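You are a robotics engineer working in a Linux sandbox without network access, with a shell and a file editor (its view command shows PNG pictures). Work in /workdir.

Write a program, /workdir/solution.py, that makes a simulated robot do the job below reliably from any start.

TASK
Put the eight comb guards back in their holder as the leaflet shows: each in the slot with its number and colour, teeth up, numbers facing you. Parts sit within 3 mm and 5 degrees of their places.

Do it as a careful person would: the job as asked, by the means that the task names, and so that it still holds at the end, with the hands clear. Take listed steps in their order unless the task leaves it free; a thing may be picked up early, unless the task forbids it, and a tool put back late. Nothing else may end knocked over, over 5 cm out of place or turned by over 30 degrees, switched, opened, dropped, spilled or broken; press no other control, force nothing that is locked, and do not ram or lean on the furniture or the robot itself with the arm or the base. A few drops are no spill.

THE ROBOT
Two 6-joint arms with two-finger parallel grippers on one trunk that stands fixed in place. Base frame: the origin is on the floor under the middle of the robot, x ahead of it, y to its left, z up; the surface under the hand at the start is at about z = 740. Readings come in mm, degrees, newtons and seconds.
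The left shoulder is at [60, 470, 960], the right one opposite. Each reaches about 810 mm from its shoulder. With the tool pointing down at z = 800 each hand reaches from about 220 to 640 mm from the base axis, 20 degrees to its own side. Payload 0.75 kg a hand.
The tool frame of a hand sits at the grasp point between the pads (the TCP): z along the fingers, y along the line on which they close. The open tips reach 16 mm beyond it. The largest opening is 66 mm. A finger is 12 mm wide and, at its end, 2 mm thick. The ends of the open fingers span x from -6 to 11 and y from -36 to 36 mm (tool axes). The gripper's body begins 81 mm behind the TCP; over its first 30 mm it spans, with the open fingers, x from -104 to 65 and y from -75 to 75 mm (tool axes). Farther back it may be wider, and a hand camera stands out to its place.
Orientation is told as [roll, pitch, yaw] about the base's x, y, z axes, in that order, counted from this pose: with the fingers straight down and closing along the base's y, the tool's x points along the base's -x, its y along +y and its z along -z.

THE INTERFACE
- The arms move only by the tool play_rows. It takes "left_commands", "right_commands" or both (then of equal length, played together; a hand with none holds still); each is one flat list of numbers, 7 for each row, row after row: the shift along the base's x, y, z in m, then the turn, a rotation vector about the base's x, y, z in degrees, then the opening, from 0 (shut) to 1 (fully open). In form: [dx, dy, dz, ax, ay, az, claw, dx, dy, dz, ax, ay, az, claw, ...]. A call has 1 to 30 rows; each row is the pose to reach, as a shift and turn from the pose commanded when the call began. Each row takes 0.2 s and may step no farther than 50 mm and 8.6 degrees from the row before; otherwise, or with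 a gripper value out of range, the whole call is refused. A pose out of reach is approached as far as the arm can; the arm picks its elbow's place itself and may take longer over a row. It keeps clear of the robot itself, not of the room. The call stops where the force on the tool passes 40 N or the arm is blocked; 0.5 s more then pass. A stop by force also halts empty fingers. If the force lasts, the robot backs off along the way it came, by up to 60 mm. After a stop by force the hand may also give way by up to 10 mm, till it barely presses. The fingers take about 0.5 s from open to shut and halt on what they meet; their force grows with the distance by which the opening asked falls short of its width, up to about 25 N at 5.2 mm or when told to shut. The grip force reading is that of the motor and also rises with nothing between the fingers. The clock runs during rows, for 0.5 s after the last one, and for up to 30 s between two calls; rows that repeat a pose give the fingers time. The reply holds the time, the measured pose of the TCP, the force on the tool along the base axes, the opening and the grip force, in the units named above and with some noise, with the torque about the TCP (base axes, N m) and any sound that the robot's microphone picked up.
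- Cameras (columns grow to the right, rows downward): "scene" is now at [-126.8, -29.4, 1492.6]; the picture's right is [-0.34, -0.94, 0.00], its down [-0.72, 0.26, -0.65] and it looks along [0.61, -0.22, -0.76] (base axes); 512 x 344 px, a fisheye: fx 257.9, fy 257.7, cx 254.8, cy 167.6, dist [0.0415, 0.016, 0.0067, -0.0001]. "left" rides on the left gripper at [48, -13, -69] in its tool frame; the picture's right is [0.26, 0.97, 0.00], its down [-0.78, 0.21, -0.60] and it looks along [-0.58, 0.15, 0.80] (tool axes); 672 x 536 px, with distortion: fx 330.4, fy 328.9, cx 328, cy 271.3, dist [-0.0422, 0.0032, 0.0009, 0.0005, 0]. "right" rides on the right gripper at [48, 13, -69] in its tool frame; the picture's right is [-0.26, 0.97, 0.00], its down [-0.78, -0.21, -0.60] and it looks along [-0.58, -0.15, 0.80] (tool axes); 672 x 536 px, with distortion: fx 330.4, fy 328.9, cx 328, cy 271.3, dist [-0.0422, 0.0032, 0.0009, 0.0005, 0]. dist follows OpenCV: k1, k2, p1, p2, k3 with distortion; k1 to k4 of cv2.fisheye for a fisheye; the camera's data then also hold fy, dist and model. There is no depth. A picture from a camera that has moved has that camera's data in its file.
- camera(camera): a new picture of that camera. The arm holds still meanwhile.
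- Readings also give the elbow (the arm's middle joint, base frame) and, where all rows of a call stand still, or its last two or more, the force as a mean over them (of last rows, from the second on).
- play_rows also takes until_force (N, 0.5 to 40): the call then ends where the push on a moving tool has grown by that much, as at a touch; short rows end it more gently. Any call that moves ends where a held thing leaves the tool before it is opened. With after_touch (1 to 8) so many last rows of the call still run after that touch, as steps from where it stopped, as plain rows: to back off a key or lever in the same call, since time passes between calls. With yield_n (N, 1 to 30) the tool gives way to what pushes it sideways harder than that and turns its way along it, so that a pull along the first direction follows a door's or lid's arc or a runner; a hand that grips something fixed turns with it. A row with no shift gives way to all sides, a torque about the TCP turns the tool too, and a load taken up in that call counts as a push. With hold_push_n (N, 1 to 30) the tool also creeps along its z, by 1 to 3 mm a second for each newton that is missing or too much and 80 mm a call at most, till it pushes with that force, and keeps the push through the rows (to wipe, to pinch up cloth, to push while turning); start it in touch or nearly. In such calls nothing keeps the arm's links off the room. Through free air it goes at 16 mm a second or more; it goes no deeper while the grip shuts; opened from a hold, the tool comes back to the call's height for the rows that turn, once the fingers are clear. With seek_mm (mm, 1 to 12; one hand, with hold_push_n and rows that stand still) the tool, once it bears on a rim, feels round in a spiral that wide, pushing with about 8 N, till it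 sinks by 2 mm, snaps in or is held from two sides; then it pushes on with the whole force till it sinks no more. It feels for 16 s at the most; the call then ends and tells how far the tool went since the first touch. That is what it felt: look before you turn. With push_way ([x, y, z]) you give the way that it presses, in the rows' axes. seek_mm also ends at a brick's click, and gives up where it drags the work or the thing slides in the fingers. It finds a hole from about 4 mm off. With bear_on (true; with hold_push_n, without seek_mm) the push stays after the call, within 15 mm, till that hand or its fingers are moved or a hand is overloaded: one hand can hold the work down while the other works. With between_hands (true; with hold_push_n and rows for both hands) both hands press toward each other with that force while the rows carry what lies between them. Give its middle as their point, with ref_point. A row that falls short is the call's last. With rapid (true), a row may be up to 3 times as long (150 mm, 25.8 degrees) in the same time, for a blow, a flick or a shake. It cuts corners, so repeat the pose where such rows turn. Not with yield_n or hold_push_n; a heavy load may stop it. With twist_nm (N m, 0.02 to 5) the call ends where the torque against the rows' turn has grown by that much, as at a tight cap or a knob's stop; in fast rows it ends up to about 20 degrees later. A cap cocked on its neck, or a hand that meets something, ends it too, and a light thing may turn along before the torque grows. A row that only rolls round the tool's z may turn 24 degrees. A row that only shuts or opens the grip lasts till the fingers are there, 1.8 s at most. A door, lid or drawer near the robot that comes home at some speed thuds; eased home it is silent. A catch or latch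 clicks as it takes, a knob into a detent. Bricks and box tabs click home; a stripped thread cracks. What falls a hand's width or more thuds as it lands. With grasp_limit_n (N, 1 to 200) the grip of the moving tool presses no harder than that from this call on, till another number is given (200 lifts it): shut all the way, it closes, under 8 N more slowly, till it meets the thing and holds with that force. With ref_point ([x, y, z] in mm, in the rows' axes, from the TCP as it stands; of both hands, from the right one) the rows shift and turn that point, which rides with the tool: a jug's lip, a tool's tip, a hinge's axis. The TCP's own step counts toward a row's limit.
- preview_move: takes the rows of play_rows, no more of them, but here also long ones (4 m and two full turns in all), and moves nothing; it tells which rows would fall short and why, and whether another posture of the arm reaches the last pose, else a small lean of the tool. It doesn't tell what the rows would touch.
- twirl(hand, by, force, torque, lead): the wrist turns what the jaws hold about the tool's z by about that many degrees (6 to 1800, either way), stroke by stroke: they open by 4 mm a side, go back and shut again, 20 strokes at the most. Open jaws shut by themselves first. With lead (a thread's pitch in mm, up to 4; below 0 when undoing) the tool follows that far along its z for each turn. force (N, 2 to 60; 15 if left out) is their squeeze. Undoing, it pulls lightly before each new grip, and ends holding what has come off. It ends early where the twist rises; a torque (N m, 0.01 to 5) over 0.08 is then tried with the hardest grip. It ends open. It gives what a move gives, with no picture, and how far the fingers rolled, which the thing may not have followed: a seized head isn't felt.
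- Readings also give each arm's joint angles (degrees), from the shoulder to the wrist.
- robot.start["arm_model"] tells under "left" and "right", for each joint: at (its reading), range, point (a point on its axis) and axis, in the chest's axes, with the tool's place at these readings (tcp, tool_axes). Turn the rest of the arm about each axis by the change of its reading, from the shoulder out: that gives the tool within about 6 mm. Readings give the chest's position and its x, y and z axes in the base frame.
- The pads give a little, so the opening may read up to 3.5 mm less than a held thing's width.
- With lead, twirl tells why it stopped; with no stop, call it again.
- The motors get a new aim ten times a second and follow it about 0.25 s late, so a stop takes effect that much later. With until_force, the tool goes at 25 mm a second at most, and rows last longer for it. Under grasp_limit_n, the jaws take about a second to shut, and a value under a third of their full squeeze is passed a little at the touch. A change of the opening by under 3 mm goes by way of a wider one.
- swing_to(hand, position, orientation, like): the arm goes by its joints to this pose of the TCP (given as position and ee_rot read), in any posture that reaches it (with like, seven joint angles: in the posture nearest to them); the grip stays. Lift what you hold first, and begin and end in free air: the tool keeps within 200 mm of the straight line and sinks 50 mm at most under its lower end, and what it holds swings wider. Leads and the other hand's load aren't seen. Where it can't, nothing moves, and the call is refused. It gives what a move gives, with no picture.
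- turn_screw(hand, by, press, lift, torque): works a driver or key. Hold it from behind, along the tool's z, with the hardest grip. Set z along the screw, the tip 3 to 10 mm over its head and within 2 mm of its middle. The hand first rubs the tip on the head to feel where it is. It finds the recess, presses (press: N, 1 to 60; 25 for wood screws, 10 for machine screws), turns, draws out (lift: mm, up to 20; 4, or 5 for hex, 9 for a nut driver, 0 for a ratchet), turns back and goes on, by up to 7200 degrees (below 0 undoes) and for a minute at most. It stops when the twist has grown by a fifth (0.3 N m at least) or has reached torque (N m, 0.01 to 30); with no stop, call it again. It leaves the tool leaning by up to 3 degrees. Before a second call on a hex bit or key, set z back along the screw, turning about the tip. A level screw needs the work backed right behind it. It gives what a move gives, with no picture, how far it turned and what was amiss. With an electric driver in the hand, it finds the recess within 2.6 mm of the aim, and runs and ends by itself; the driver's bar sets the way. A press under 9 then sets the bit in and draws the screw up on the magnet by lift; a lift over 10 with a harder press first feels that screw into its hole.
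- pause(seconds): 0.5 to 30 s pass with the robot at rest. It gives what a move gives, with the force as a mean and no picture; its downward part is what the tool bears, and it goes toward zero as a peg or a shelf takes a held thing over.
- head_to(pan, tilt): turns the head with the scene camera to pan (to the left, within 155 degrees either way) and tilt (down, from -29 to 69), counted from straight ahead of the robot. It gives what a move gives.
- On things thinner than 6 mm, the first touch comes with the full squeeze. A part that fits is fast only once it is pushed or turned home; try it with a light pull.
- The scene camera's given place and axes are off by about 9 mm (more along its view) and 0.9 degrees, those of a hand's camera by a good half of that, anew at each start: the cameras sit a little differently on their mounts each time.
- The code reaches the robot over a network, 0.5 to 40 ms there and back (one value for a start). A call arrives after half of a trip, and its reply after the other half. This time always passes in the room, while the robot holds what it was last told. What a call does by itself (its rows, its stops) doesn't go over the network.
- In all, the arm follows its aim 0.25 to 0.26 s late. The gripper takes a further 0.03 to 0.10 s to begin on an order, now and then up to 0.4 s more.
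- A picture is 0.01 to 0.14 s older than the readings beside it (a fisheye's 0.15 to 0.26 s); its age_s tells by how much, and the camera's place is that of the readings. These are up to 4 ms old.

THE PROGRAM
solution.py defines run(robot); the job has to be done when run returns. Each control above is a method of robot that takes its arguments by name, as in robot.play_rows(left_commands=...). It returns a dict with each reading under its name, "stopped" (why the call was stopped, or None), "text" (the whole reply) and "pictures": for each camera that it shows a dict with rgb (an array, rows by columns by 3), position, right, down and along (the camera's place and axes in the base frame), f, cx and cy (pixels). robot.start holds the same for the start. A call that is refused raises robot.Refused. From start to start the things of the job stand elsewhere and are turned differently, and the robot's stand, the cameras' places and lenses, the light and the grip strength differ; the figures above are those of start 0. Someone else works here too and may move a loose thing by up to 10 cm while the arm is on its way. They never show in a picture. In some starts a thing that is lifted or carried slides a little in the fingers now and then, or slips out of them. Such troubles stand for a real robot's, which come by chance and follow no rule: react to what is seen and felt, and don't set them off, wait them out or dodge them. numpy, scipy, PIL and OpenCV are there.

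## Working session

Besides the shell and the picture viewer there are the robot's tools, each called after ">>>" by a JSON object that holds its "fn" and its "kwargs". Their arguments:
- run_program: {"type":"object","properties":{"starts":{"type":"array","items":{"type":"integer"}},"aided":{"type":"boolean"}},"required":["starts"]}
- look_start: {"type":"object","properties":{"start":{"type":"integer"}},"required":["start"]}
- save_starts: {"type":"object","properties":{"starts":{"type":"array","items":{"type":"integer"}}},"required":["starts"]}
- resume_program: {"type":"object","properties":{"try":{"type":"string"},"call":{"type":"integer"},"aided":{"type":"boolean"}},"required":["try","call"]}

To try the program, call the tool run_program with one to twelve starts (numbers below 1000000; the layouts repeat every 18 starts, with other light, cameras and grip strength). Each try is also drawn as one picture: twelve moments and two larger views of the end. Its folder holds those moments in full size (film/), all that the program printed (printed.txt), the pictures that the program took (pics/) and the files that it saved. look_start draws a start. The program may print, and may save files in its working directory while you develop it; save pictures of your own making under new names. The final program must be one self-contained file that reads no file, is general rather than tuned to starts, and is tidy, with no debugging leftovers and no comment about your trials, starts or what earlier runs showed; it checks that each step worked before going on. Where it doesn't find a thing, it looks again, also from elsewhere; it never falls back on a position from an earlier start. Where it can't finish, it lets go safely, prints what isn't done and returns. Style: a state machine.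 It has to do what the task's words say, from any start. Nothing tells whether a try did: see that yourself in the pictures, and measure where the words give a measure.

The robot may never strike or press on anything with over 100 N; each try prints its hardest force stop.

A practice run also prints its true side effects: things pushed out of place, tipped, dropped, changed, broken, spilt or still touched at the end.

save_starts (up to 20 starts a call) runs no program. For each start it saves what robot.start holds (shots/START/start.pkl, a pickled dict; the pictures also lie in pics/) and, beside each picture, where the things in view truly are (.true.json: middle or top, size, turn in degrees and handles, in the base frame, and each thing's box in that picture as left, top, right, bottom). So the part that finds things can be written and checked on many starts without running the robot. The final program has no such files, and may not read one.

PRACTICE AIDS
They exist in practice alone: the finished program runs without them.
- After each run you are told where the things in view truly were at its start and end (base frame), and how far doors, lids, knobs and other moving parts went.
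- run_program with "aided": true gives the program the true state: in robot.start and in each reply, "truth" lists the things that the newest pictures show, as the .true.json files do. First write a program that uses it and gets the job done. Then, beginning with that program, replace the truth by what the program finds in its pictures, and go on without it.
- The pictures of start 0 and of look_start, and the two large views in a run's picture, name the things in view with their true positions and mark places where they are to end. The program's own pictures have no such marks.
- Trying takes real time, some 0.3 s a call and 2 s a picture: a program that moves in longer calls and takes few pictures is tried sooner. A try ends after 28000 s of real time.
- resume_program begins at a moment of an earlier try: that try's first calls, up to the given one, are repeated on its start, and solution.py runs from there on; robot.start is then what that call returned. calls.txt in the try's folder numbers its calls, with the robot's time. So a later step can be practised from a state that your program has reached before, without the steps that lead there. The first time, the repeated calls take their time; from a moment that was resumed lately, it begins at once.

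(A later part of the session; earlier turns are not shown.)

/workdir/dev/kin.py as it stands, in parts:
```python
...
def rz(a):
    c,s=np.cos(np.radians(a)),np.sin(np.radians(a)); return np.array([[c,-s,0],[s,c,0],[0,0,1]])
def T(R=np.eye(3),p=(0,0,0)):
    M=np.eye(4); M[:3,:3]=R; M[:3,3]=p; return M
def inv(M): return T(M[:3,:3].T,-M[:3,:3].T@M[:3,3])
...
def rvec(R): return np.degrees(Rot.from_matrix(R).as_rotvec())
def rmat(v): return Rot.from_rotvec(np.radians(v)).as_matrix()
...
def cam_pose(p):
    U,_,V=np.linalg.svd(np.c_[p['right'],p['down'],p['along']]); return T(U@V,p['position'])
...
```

View /workdir/tmp/t0.png

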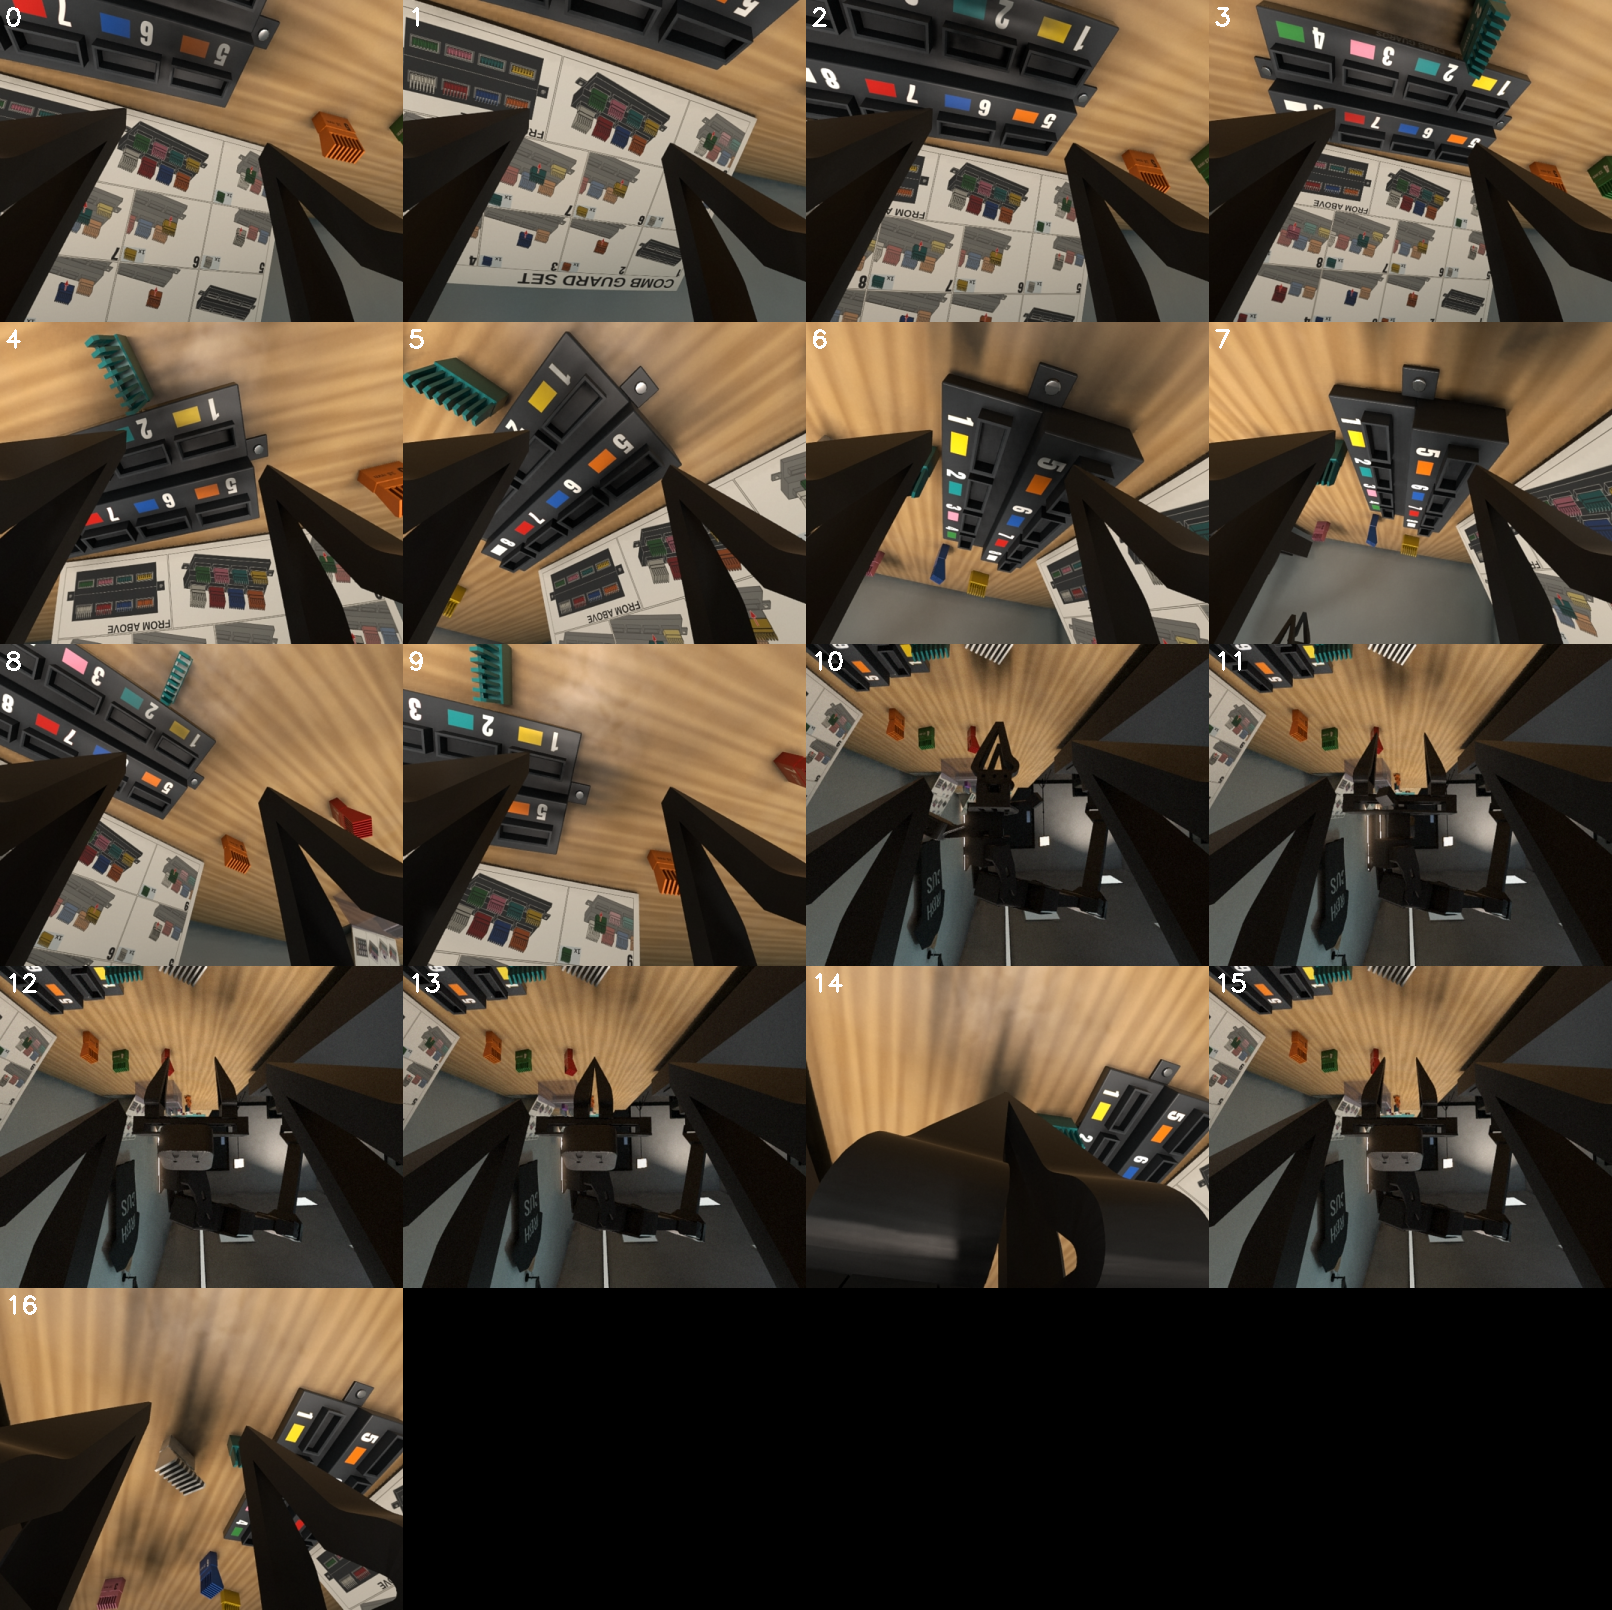

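View /workdir/tmp/t1.png

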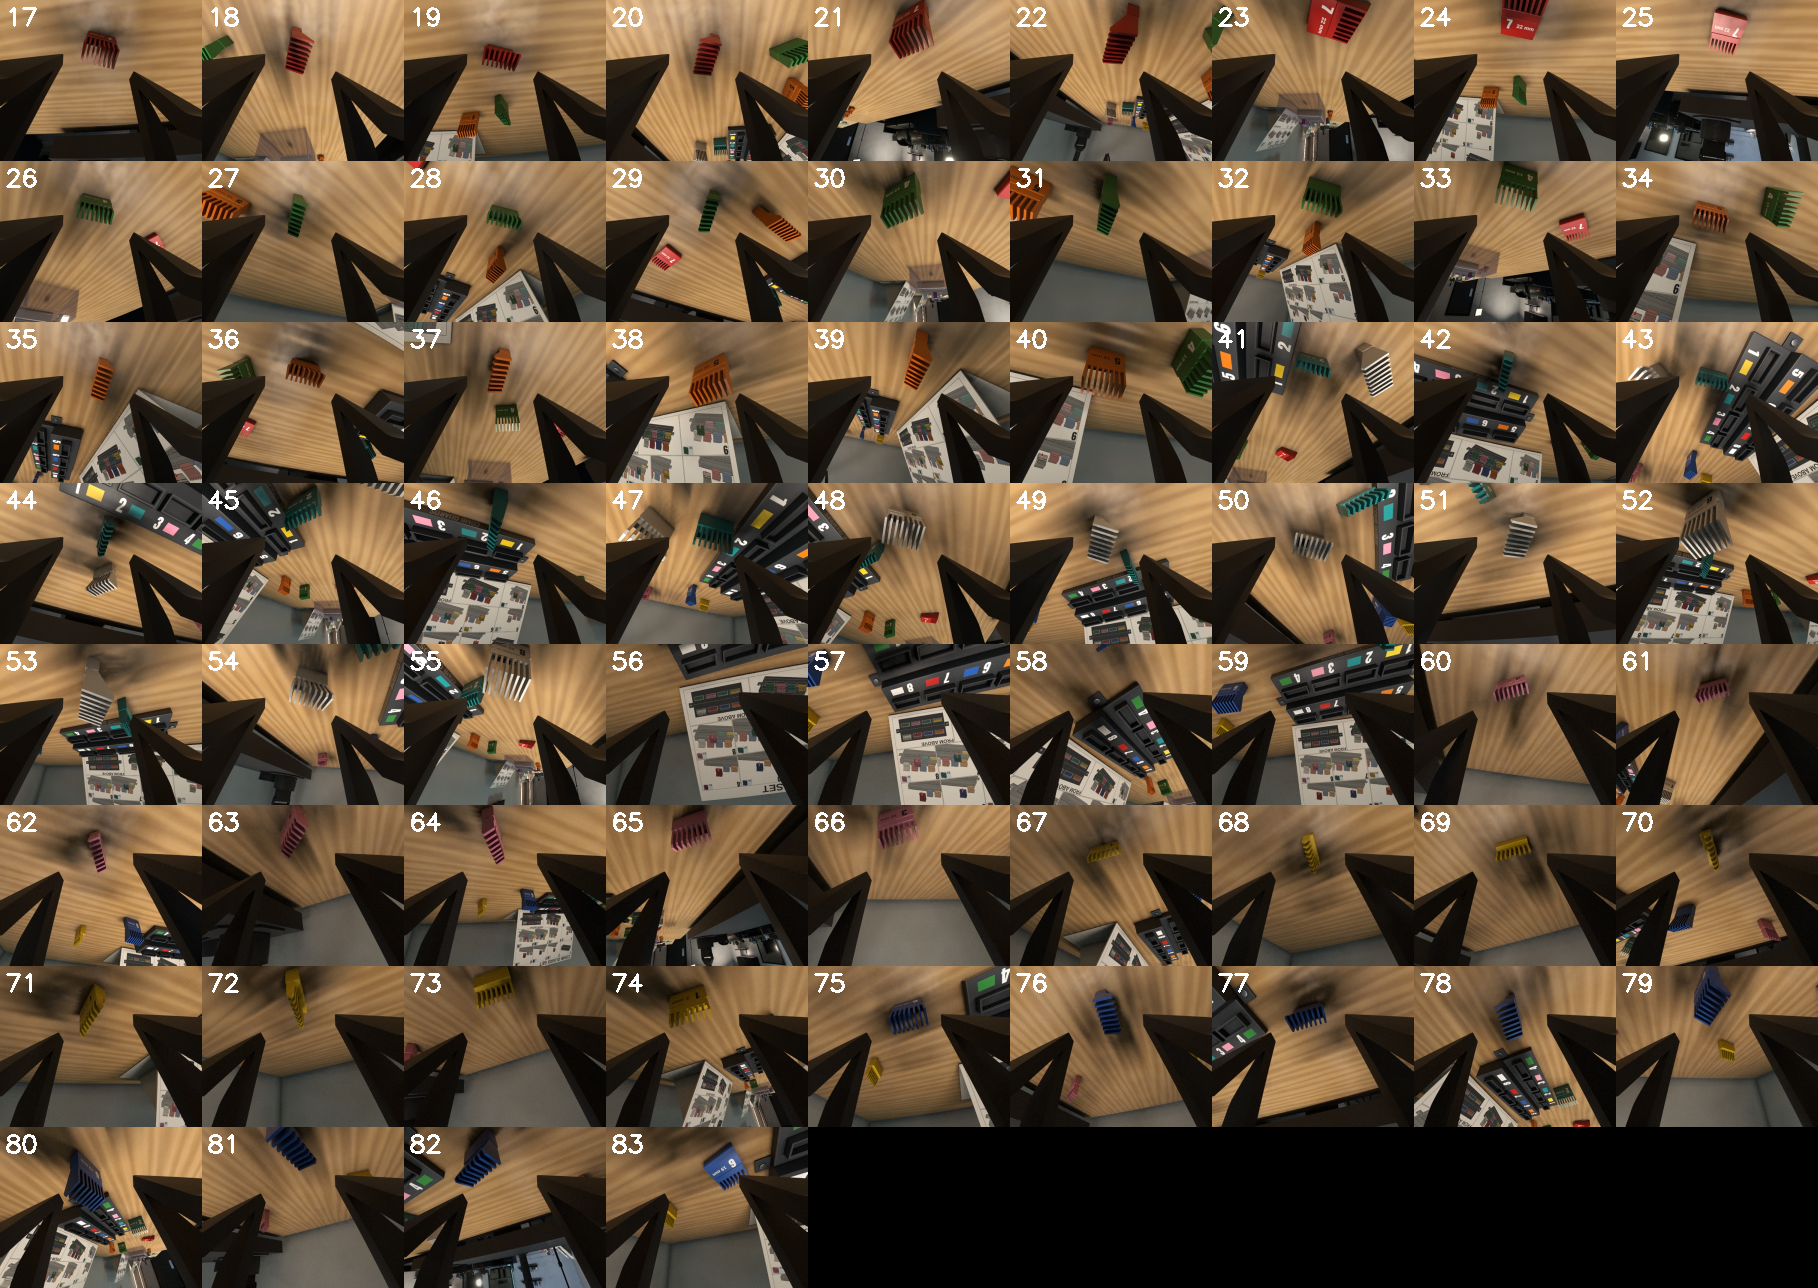

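```bash
cd /workdir && cat > tmp/a.py <<'E'
import sys; sys.path.insert(0,'dev')
from kin import *
log=pickle.load(open('runs/005_start0/log.pkl','rb'))
P=[l for l in log if l['kind']=='pic']
def im(i): return P[i]['r']['pictures'][P[i]['hand']]['rgb'][...,::-1]
def g(a,gm): return (255*(a/255.)**gm).astype(np.uint8)
cv2.imwrite('tmp/t0.png',np.hstack([cv2.resize(g(im(i)[110:430,190:440],.5)[::-1,::-1],None,fx=2,fy=2,interpolation=cv2.INTER_CUBIC) for i in (10,11,15)]))
L=[(53,250,0),(39,260,0),(79,180,0),(72,220,0),(63,190,0),(46,220,0),(31,220,0),(22,230,0)]
ims=[cv2.resize(g(im(i)[y:y+280,x:x+170],.6)[::-1,::-1],None,fx=2.5,fy=2.5,interpolation=cv2.INTER_CUBIC) for i,x,y in L]
cv2.imwrite('tmp/t1.png',np.vstack([np.hstack(ims[:4]),np.hstack(ims[4:])]))
E
python3 tmp/a.py
```

```text
(no output)
```

View /workdir/tmp/t0.png

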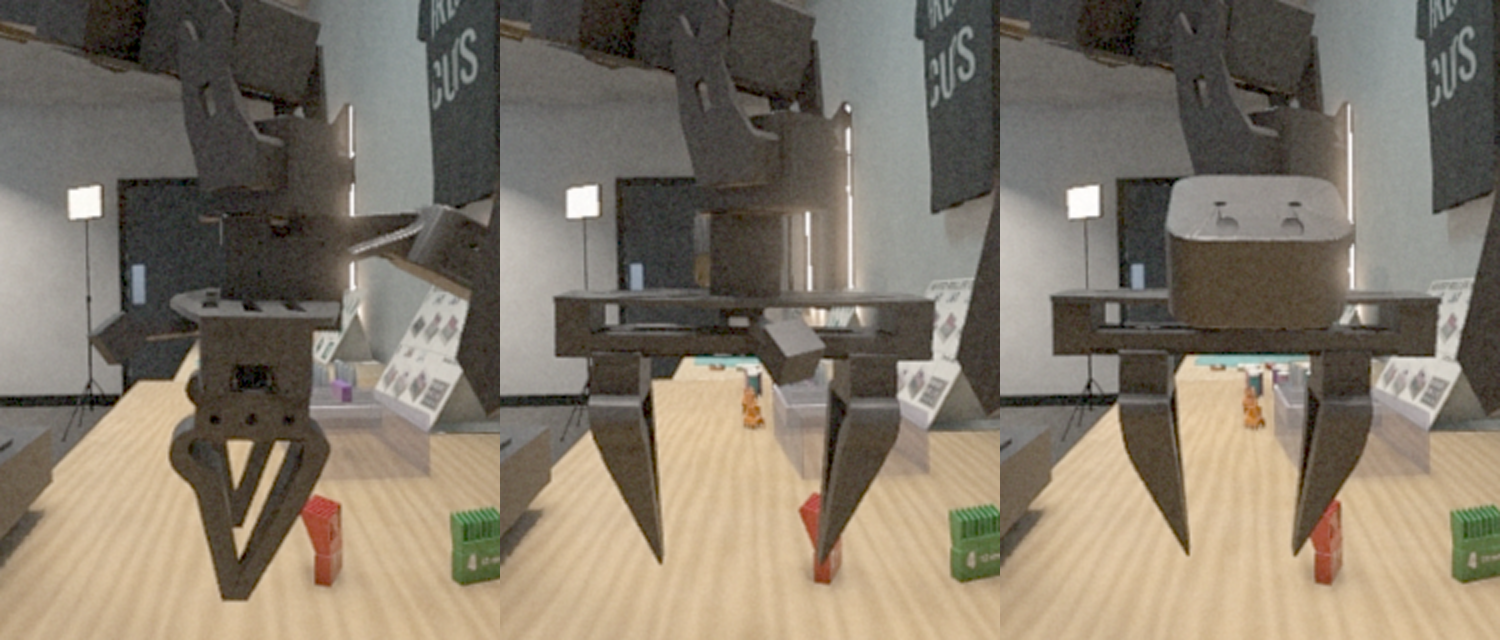

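View /workdir/tmp/t1.png

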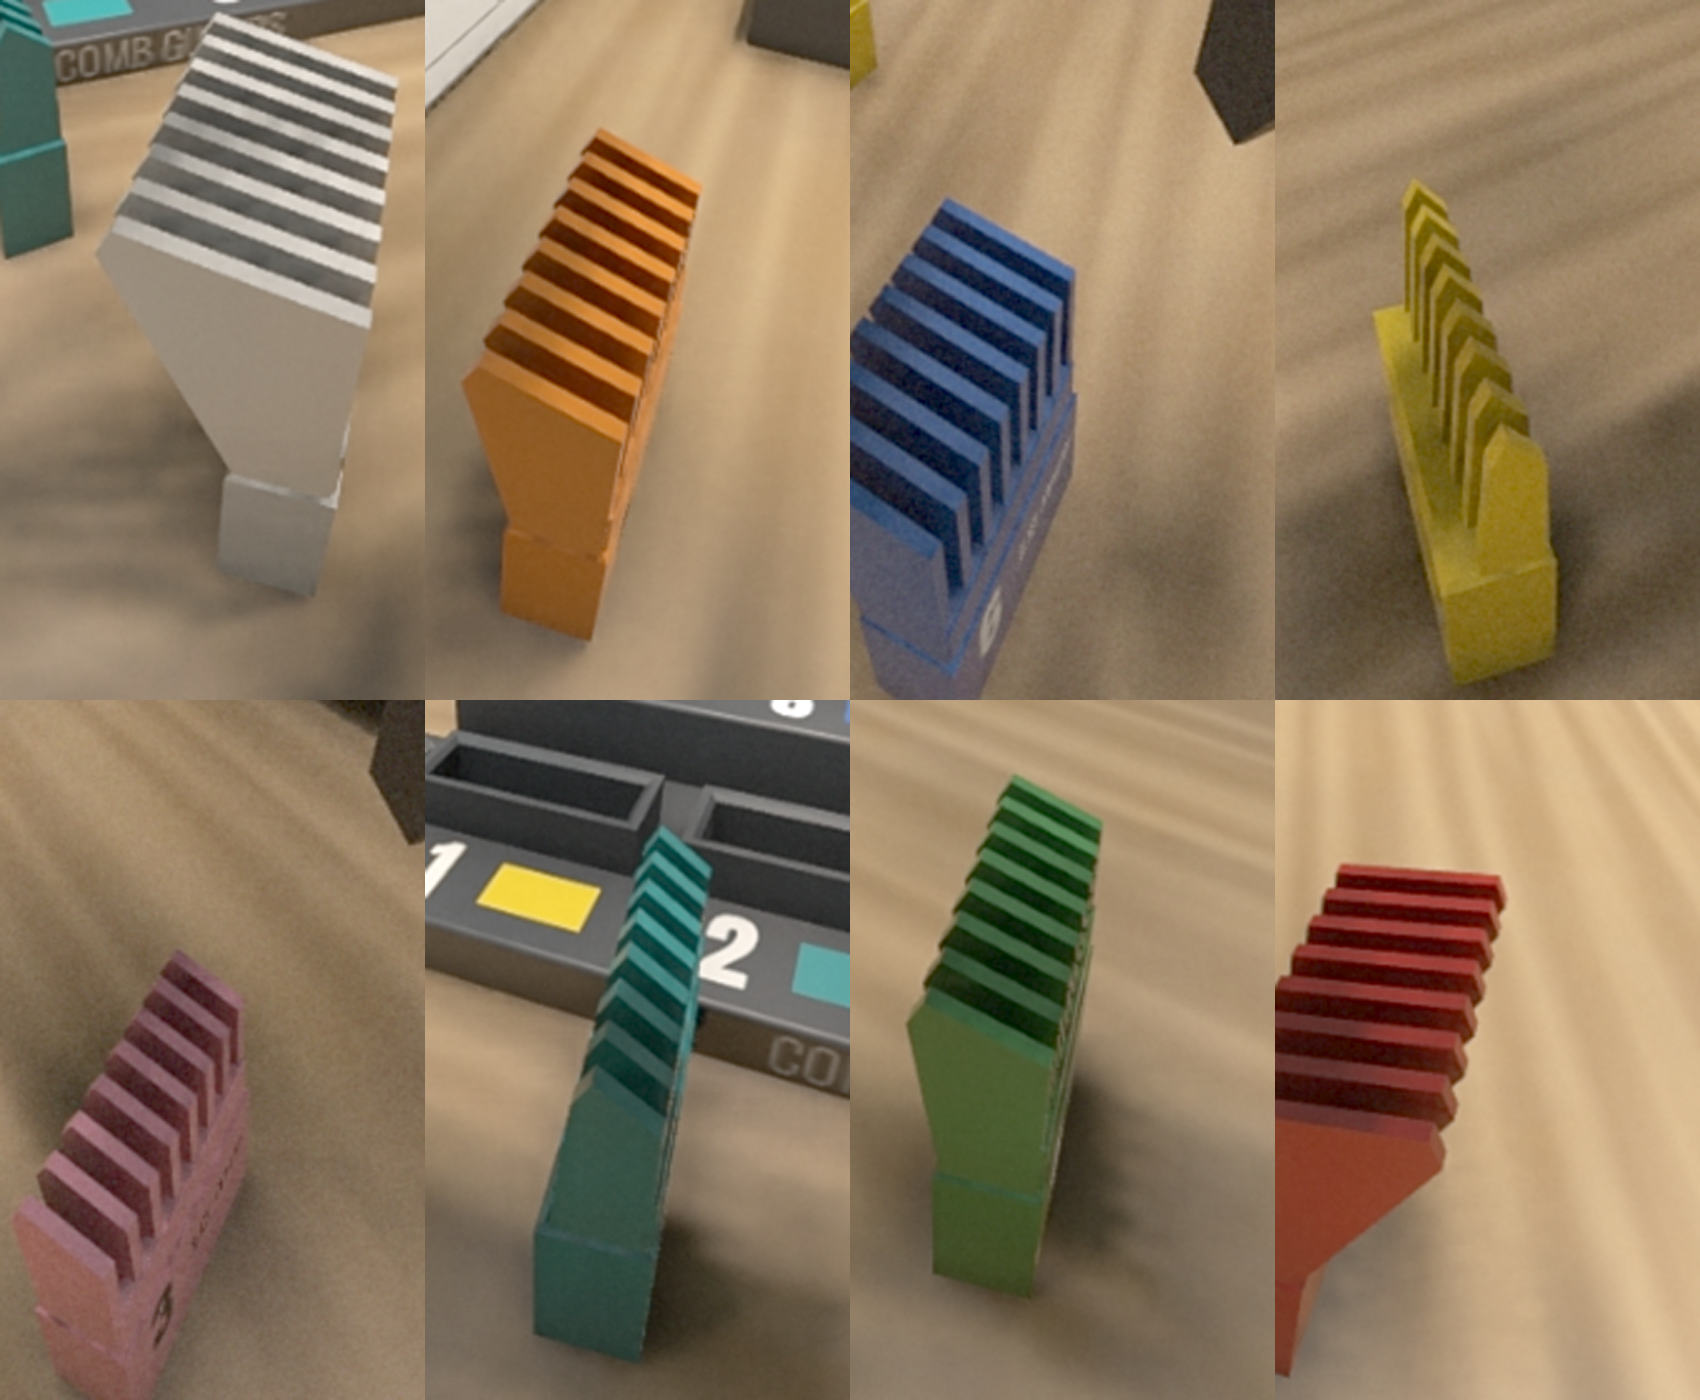

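```bash
cd /workdir && cat > dev/vis.py <<'E'
from kin import *
np.set_printoptions(precision=2,suppress=True,linewidth=170)
def project(p,X):
    X=np.asarray(X,float); z=np.maximum(X[...,2],1e-3); x=X[...,0]/z; y=X[...,1]/z
    d=p['dist']; r2=x*x+y*y
    if p['model']=='fisheye':
        r=np.sqrt(r2)+1e-9; t=np.arctan(r); t2=t*t
        k=t*(1+t2*(d[0]+t2*(d[1]+t2*(d[2]+t2*d[3]))))/r; u,v=x*k,y*k
    else:
        r2=np.minimum(r2,4); k=1+r2*(d[0]+r2*(d[1]+r2*d[4]))
        u=x*k+2*d[2]*x*y+d[3]*(r2+2*x*x); v=y*k+d[2]*(r2+2*y*y)+2*d[3]*x*y
    return np.stack([p['f']*u+p['cx'],p['fy']*v+p['cy']],-1)
def rays(p,uv):
    K=np.array([[p['f'],0,p['cx']],[0,p['fy'],p['cy']],[0,0,1.]]); uv=np.asarray(uv,float).reshape(-1,1,2)
    n=cv2.fisheye.undistortPoints(uv,K,np.array(p['dist'],float)) if p['model']=='fisheye' else cv2.undistortPoints(uv,K,np.array(p['dist'],float))
    return np.c_[n.reshape(-1,2),np.ones(len(n))]
def ap(M,X): return np.asarray(X)@M[:3,:3].T+M[:3,3]
def onplane(p,uv,z,C=None):
    C=cam_pose(p) if C is None else C; d=rays(p,uv)@C[:3,:3].T
    return C[:3,3]+d*((z-C[2,3])/d[:,2])[:,None]
def pics(run):
    log=pickle.load(open(run+'/log.pkl','rb')); out=[]
    for l in log:
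        if l['kind']=='pic':
            p=l['r']['pictures'][l['hand']]; p['hand']=l['hand']; p['truth']=l['r'].get('truth'); p['last']=l['last']; out.append(p)
    return out
def gam(a,g=.6): return (255*(a/255.)**g).astype(np.uint8)
E
cat > tmp/a.py <<'E'
import sys; sys.path.insert(0,'dev')
from vis import *
P=pics('runs/005_start0')
def grid(i,x0,y0,x1,y1,s=2.4):
    im=cv2.resize(gam(P[i]['rgb'][y0:y1,x0:x1,::-1],.55),None,fx=s,fy=s,interpolation=cv2.INTER_CUBIC)
    for x in range((x0+49)//50*50,x1,50):
        for y in range((y0+49)//50*50,y1,50):
            c=(int((x-x0+.5)*s),int((y-y0+.5)*s)); cv2.drawMarker(im,c,(0,255,255),0,8,1); cv2.putText(im,f'{x},{y}',(c[0]+3,c[1]-3),0,.35,(0,255,255),1)
    return im
cv2.imwrite('tmp/t0.png',np.vstack([grid(3,0,0,600,290),grid(6,100,50,700,420)[:,:1440] if 0 else grid(7,72,50,672,380)]))
E
python3 tmp/a.py
```

```text
(no output)
```

View /workdir/tmp/t0.png

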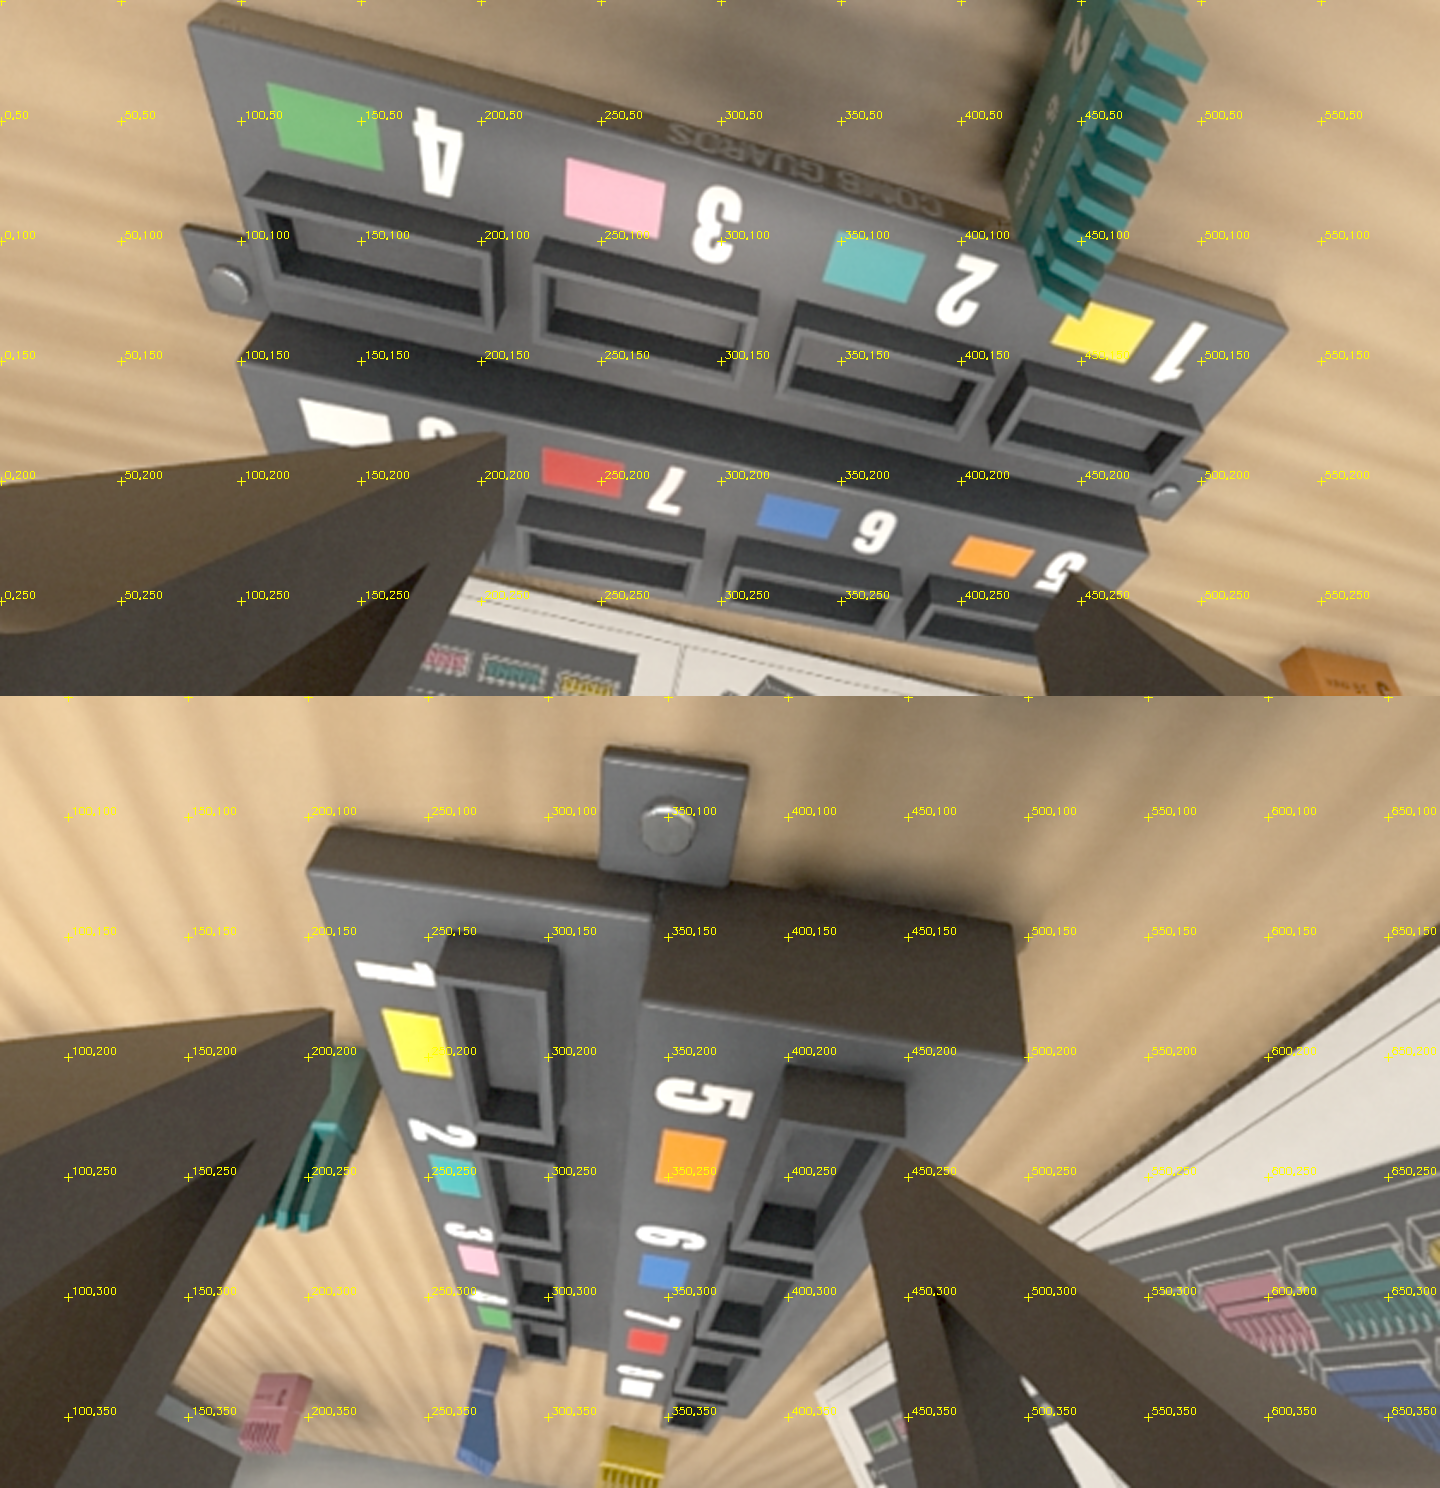

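```bash
cd /workdir && cat > tmp/ba0.py <<'E'
import sys; sys.path.insert(0,'dev')
from vis import *
from scipy.optimize import least_squares
P=pics('runs/005_start0')
par=dict(W=120,D1=55,D2=55,H1=10,H2=26,XS1=-22,XS2=33,a=10,b=25,RH=10,XL1=-44,XL2=11,LY=8,lx=6,ly=11)
PITCH=58
def obs(d):
    globals().update(d)
    ys=lambda n:(1.5-(n-1)%4)*PITCH
    def lab(n,fx,sy): return [(XL1 if n<5 else XL2)+fx*lx,ys(n)-LY+sy*ly,H1 if n<5 else H2]
    def rim(n,fx,sy,top=1): return [(XS1 if n<5 else XS2)+fx*a,ys(n)+sy*b,(H1 if n<5 else H2)+RH*top]
    A=[([-D1,-W,H1],(190,25)),([-D1,W,H1],(1289,328)),([-D1,-W,0],(217,2)),([-D1,W,0],(1271,299)),([0,-W,H2],(237,362)),([0,W,H2],(1149,552)),([0,-W,H1],(270,313)),([0,W,H1],(1135,503)),
    (lab(4,-1,-1),(266,83)),(lab(4,-1,1),(376,108)),(lab(4,1,1),(384,170)),(lab(4,1,-1),(280,147)),
    (lab(3,-1,-1),(567,157)),(lab(3,-1,1),(666,183)),(lab(3,1,1),(659,238)),(lab(3,1,-1),(565,214)),
    (lab(7,-1,-1),(542,447)),(lab(7,1,1),(621,497)),(lab(7,1,-1),(542,481)),
    (lab(5,-1,-1),(967,537)),(lab(5,-1,1),(1035,549)),(lab(5,1,1),(1016,578)),(lab(5,1,-1),(951,564)),
    (rim(4,-1,-1),(245,194)),(rim(4,-1,1),(493,252)),(rim(4,1,1),(496,332)),(rim(4,1,-1),(265,280)),(rim(4,-1,-1,0),(267,171)),(rim(4,-1,1,0),(502,228)),
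    (rim(7,-1,-1),(517,517)),(rim(7,-1,1),(704,555)),(rim(7,1,1),(692,600)),(rim(7,1,-1),(520,564))]
    B=[([-D1,W,H1],(307,871)),([-D1,W,0],(329,828)),([0,W,H1],(651,917)),([0,W,H2],(643,998)),([D2,W,H2],(1025,1062)),([D2,W,0],(1012,925)),([0,-W,H2],(606,1395)),([-D1,-W,H1],(478,1328)),
    (lab(1,-1,1),(382,1008)),(lab(1,1,1),(439,1016)),(lab(1,1,-1),(452,1078)),(lab(1,-1,-1),(401,1070)),
    (lab(5,-1,1),(665,1128)),(lab(5,1,1),(727,1135)),(lab(5,1,-1),(712,1192)),(lab(5,-1,-1),(655,1184)),
    (rim(1,-1,1),(438,976)),(rim(1,1,1),(553,992)),(rim(1,1,-1),(554,1145)),(rim(1,-1,-1),(472,1134)),(rim(1,-1,1,0),(447,933)),(rim(1,1,1,0),(557,946)),
    (rim(5,-1,1),(779,1118)),(rim(5,1,1),(906,1137)),(rim(5,1,-1),(818,1265)),(rim(5,-1,-1),(733,1252)),(rim(5,-1,1,0),(786,1066)),(rim(5,1,1,0),(904,1082))]
    return [(3,np.array([q[0] for q in A]),np.array([q[1] for q in A])/2.4-.5),(7,np.array([q[0] for q in B]),(np.array([q[1] for q in B])-[0,696])/2.4-.5+[72,50])]
keys=list(par); H0=T(rz(-3),[550,20,740])
def pz(x,k,i): return T(rmat(x[6*k:6*k+3]),x[6*k+3:6*k+6])@inv(cam_pose(P[i]))@H0
def res(x):
    return np.concatenate([(project(P[i],ap(pz(x,k,i),X))-uv).ravel() for k,(i,X,uv) in enumerate(obs(dict(zip(keys,x[12:]))))])
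s=least_squares(res,np.r_[np.zeros(12),list(par.values())],loss='soft_l1')
print({k:round(float(v),2) for k,v in zip(keys,s.x[12:])},np.abs(s.fun).mean())
for k,i in enumerate((3,7)):
    H=cam_pose(P[i])@pz(s.x,k,i); print(H[:3,3],rvec(H[:3,:3]))
E
python3 tmp/ba0.py
```

```text
{'W': 120.25, 'D1': 62.27, 'D2': 61.29, 'H1': 12.72, 'H2': 31.99, 'XS1': -27.06, 'XS2': 35.11, 'a': 9.87, 'b': 24.8, 'RH': 11.08, 'XL1': -49.35, 'XL2': 13.47, 'LY': 10.0, 'lx': 6.12, 'ly': 10.43} 0.6718983816857207
[540.88  20.27 748.08] [-2.05 -0.09 -0.61]
[557.97  38.64 755.75] [-2.11 -1.41  1.34]
```

```bash
cd /workdir && cat > dev/shape.py <<'E'
from vis import *
class Shape:
    """Convex solids for hiding, and straight edges with the normals of their two faces."""
    def __init__(s): s.solids=[]; s.E=[]; s.tags=[]; s.V=[]
    def prism(s,prof,y0,y1,tag,edges=True,skip=()):
        prof=np.array(prof,float); n=len(prof); c=prof.mean(0)
        N=[]
        for i in range(n):
            d=prof[(i+1)%n]-prof[i]; m=np.array([d[1],-d[0]])/np.hypot(*d)
            if m@(prof[i]-c)<0: m=-m
            N.append([m[0],0,m[1]])
        N=np.array(N); A=np.c_[prof[:,0],np.full(n,y0),prof[:,1]]; B=np.c_[prof[:,0],np.full(n,y1),prof[:,1]]
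        s.solids.append((np.r_[N,[[0,-1,0],[0,1,0]]],np.r_[(N*A).sum(1),-y0,y1])); s.V.append(np.r_[A,B])
        if edges:
            for i in range(n):
                j=(i+1)%n
                if i not in skip:
                    s.edge(A[i],A[j],N[i],[0,-1,0],tag); s.edge(B[i],B[j],N[i],[0,1,0],tag)
                if i not in skip and (i-1)%n not in skip: s.edge(A[i],B[i],N[i],N[i-1],tag)
    def box(s,x0,x1,y0,y1,z0,z1,tag,**k): s.prism([(x0,z0),(x1,z0),(x1,z1),(x0,z1)],y0,y1,tag,**k)
    def edge(s,a,b,n1,n2,tag): s.E.append([a,b,n1,n2]); s.tags.append(tag)
    def rect(s,x0,x1,y0,y1,z,tag):
        c=[(x0,y0,z),(x1,y0,z),(x1,y1,z),(x0,y1,z)]
        for i in range(4): s.edge(c[i],c[(i+1)%4],(0,0,1),(0,0,1),tag)
    def done(s,step,like=None):
        s.E=np.array(s.E,float); s.tags=np.array(s.tags)
        if like is None:
            L=np.linalg.norm(s.E[:,1]-s.E[:,0],axis=1); n=np.maximum(1,(L/step).astype(int))
            s.idx=np.repeat(np.arange(len(L)),n); s.fr=np.concatenate([(np.arange(k)+1)/(k+1) for k in n])
        else: s.idx,s.fr=like.idx,like.fr
        e=s.E[s.idx]; d=e[:,1]-e[:,0]; s.P=e[:,0]+d*s.fr[:,None]; s.D=d/np.linalg.norm(d,axis=1)[:,None]; s.N=e[:,2:]; s.tag=s.tags[s.idx]
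        m=max(len(d) for _,d in s.solids)
        s.SN=np.array([np.r_[n,np.repeat(n[:1],m-len(n),0)] for n,d in s.solids],np.float32); s.SD=np.array([np.r_[d,np.repeat(d[:1],m-len(d))] for n,d in s.solids],np.float32)
        return s
    def hides(s,eye,P,grow=-0.08):
        a=(s.SD+grow-s.SN@eye.astype(np.float32))[None]; b=((P-eye).astype(np.float32)@s.SN.reshape(-1,3).T).reshape(len(P),*s.SD.shape)
        t=a/np.where(np.abs(b)<1e-9,1e-9,b)
        return (np.maximum(np.where(b<0,t,0).max(2),0)<np.minimum(np.where(b>=0,t,1).min(2),1)).any(1)
    def visible(s,M):
        eye=inv(M)[:3,3]; v=eye-s.P
        k=np.flatnonzero(((s.N*v[:,None]).sum(2)>0).any(1)&(ap(M,s.P)[:,2]>15))
        return k[~s.hides(eye,s.P[k])]
def sample(img,uv):
    return cv2.remap(img,uv[...,0].astype(np.float32),uv[...,1].astype(np.float32),cv2.INTER_LINEAR,borderMode=cv2.BORDER_REPLICATE)
def search(p,img,X,D,L,along=(-1.5,0,1.5)):
    uv=project(p,X); t=project(p,X+.05*D)-uv; t/=np.linalg.norm(t,axis=1)[:,None]+1e-12; n=np.c_[-t[:,1],t[:,0]]
    k=np.arange(-L-1,L+1.01,.5)
    prof=sum(sample(img,uv[:,None]+k[None,:,None]*n[:,None]+a*t[:,None]) for a in along)/len(along)
    g=np.linalg.norm(prof[:,3:]-prof[:,:-3],axis=2); k=(k[3:]+k[:-3])/2
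    peak=(g[:,1:-1]>=g[:,:-2])&(g[:,1:-1]>g[:,2:])
    sc=np.where(peak,g[:,1:-1]*np.exp(-.5*(k[1:-1]/(.6*L))**2),0); i=sc.argmax(1); r=np.arange(len(i))
    a,b,c=g[r,i],g[r,i+1],g[r,i+2]
    off=k[i+1]+.25*(a-c)/np.minimum(a-2*b+c,-1e-6)
    h,w=img.shape[:2]
    good=(sc[r,i]>0)&(uv[:,0]>L)&(uv[:,0]<w-1-L)&(uv[:,1]>L)&(uv[:,1]<h-1-L)
    return uv+off[:,None]*n,n,np.where(good,b,0),off
def draw(im,p,sh,M,sc=1,col=(0,255,0),org=(0,0)):
    k=sh.visible(M); uv=(project(p,ap(M,sh.P[k]))-org+.5)*sc-.5
    for u in uv[np.isfinite(uv).all(1)&(np.abs(uv)<5000).all(1)]: cv2.circle(im,(int(u[0]*16),int(u[1]*16)),12,col,-1,cv2.LINE_AA,4)
HP=dict(W=120,D1=62,D2=62,H1=12.5,H2=32,XS1=-27,XS2=35,a=10,b=25,ai=7.6,bi=22.6,RH=11,XL1=-49.3,XL2=13.2,LY=10,lx=6,ly=10.5,PITCH=58)
def holder(d,step=3,like=None):
    g=type('',(),d); s=Shape()
    s.box(-g.D1,0,-g.W,g.W,0,g.H1,'body'); s.box(0,g.D2,-g.W,g.W,0,g.H2,'body')
    for n in range(8):
        x,z,xl=(g.XS1,g.H1,g.XL1) if n<4 else (g.XS2,g.H2,g.XL2); y=(1.5-n%4)*g.PITCH
        s.rect(xl-g.lx,xl+g.lx,y-g.LY-g.ly,y-g.LY+g.ly,z+.1,'label')
        o=Shape(); o.box(x-g.a,x+g.a,y-g.b,y+g.b,z,z+g.RH,'rim'); s.E+=o.E; s.tags+=o.tags
        s.rect(x-g.ai,x+g.ai,y-g.bi,y+g.bi,z+g.RH,'lip')
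        for x0,x1,y0,y1 in((-g.a,-g.ai,-g.b,g.b),(g.ai,g.a,-g.b,g.b),(-g.a,g.a,-g.b,-g.bi),(-g.a,g.a,g.bi,g.b)): s.box(x+x0,x+x1,y+y0,y+y1,z,z+g.RH,'',edges=False)
    return s.done(step,like)
def nudge(M,x): return T(rmat(x[:3]),x[3:6])@M
def fit(p,img,sh,M,Ls,ok=None,minamp=6,tags=None):
    for L in Ls:
        k=sh.visible(M)
        if tags is not None: k=k[np.isin(sh.tag[k],tags)]
        X=ap(M,sh.P[k]); e,n,amp,off=search(p,img,X,sh.D[k]@M[:3,:3].T,L)
        g=amp>minamp
        if ok is not None: g&=sample(ok,e[None])[0]>.5
        k,e,n,amp=k[g],e[g],n[g],amp[g]
        if len(k)<20: return M,None
        for it in range(4):
            X=ap(M,sh.P[k]); uv=project(p,X); r=((e-uv)*n).sum(1); c=X.mean(0)
            G=np.stack([((project(p,X+.01*a)-uv)*n).sum(1)*100 for a in np.eye(3)],1)
            J=np.c_[np.cross(X-c,G)*np.pi/180,G]; w=np.minimum(amp,25)/25/(1+(r/(.2*L))**2)
            x=np.linalg.solve(J.T@(J*w[:,None])+np.eye(6)*.3,J.T@(w*r))
            R=rmat(x[:3]); M=T(R,c-R@c+x[3:])@M
    return M,(k,e,n,amp,r)
E
cat > tmp/ba1.py <<'E'
import sys; sys.path.insert(0,'dev')
from shape import *
from scipy.optimize import least_squares
P=pics('runs/005_start0')
sh=holder(HP)
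def fingermask(p):
    m=np.ones((536,672),np.float32)
    if p['hand']=='left': polys=[[(0,195),(214,175),(216,215),(40,536),(0,536)],[(426,265),(445,232),(672,385),(672,536),(478,536)]]
    else: polys=[[(0,320),(196,215),(218,250),(155,536),(0,536)],[(438,154),(672,160),(672,536),(622,536),(438,200)]]
    for q in polys: cv2.fillPoly(m,[np.array(q)],0)
    return m
def labels(p):
    rgb=p['rgb'].astype(np.float32)
    out=[]
    return out
H0=T(rz(-.6),[541,20,748])
ids=[2,3,4,5,6,7,8,9,41,42,43,46,49,52,57,58,59]
res={}
ims=[]
for i in ids:
    p=P[i]; img=cv2.GaussianBlur(p['rgb'].astype(np.float32),(0,0),.6); ok=fingermask(p)
    best=None; rng=np.random.default_rng(0)
    for tr in range(40):
        M=nudge(inv(cam_pose(p))@T(rz(0),[548,25,746]),rng.normal(size=6)*[2,2,2,6,6,6])
        M,o=fit(p,img,sh,M,[20,14,9,6,4,3],ok,minamp=20,tags=['label','body'])
        if o is None: continue
        sc=(np.minimum(o[3],60)*(np.abs(o[4])<.8)).sum()
        if best is None or sc>best[0]: best=(sc,M)
    M,o=fit(p,img,sh,best[1],[3,2,2],ok); res[i]=M
    H=cam_pose(p)@M; print(i,p['hand'],H[:3,3],rvec(H[:3,:3]),len(o[0]),np.median(np.abs(o[4])))
    im=gam(p['rgb'][...,::-1]).copy(); draw(im,p,sh,M); ims.append(cv2.resize(im,None,fx=.5,fy=.5,interpolation=cv2.INTER_AREA))
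pickle.dump(res,open('tmp/hold0.pkl','wb'))
ims+=[ims[0]*0]*3
cv2.imwrite('tmp/t0.png',np.vstack([np.hstack(ims[k:k+5]) for k in range(0,20,5)]))
E
time python3 tmp/ba1.py
```

```text
2 left [542.26  23.55 750.84] [-2.03  0.15 -0.69] 943 0.7337203170339961
3 left [540.05  20.47 748.96] [-2.03  0.24 -0.71] 1311 0.5012649034297539
4 left [543.9   26.39 755.16] [-2.51  0.31 -0.3 ] 879 0.5978191301728771
5 left [547.17  29.83 755.89] [-2.64  0.25 -0.31] 1064 0.4989343560968018
6 left [552.58  36.46 755.76] [-2.43 -0.56  0.64] 1286 0.48235803622851015
7 left [557.25  38.86 755.63] [-2.42 -0.8   1.03] 1311 0.4023150614845292
8 left [545.01  20.18 756.3 ] [-2.21  0.01 -0.66] 1028 0.5238301485692802
9 left [548.11  26.6  754.76] [-0.94 -0.8   0.21] 517 0.43671992745741567
41 left [546.8   23.88 750.07] [-2.53  0.81 -0.05] 299 0.3334727932512926
42 left [542.29  23.72 753.52] [-2.84 -0.6  -0.38] 816 0.5337777207772381
43 left [543.31  27.54 752.86] [-2.51  0.38 -0.06] 1170 0.5353001274906797
46 left [537.13  25.67 748.26] [-2.42 -0.41 -0.69] 768 0.6375221363421393
49 left [538.65  24.53 751.09] [-2.35 -0.22  0.33] 1043 0.5158215529749672
52 left [534.88  24.05 745.24] [-1.91  0.3  -0.19] 756 0.4884536718846763
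57 right [552.96   0.87 723.42] [-10.33 -27.63  -1.5 ] 507 0.25943669556439836
58 right [541.13  16.39 753.24] [0.97 1.3  1.22] 1332 0.6084308553020665
59 right [531.32  30.03 746.91] [0.05 1.65 1.27] 1127 0.5623035672137715
real	1m2.004s
user	2m1.667s
sys	0m0.370s
```

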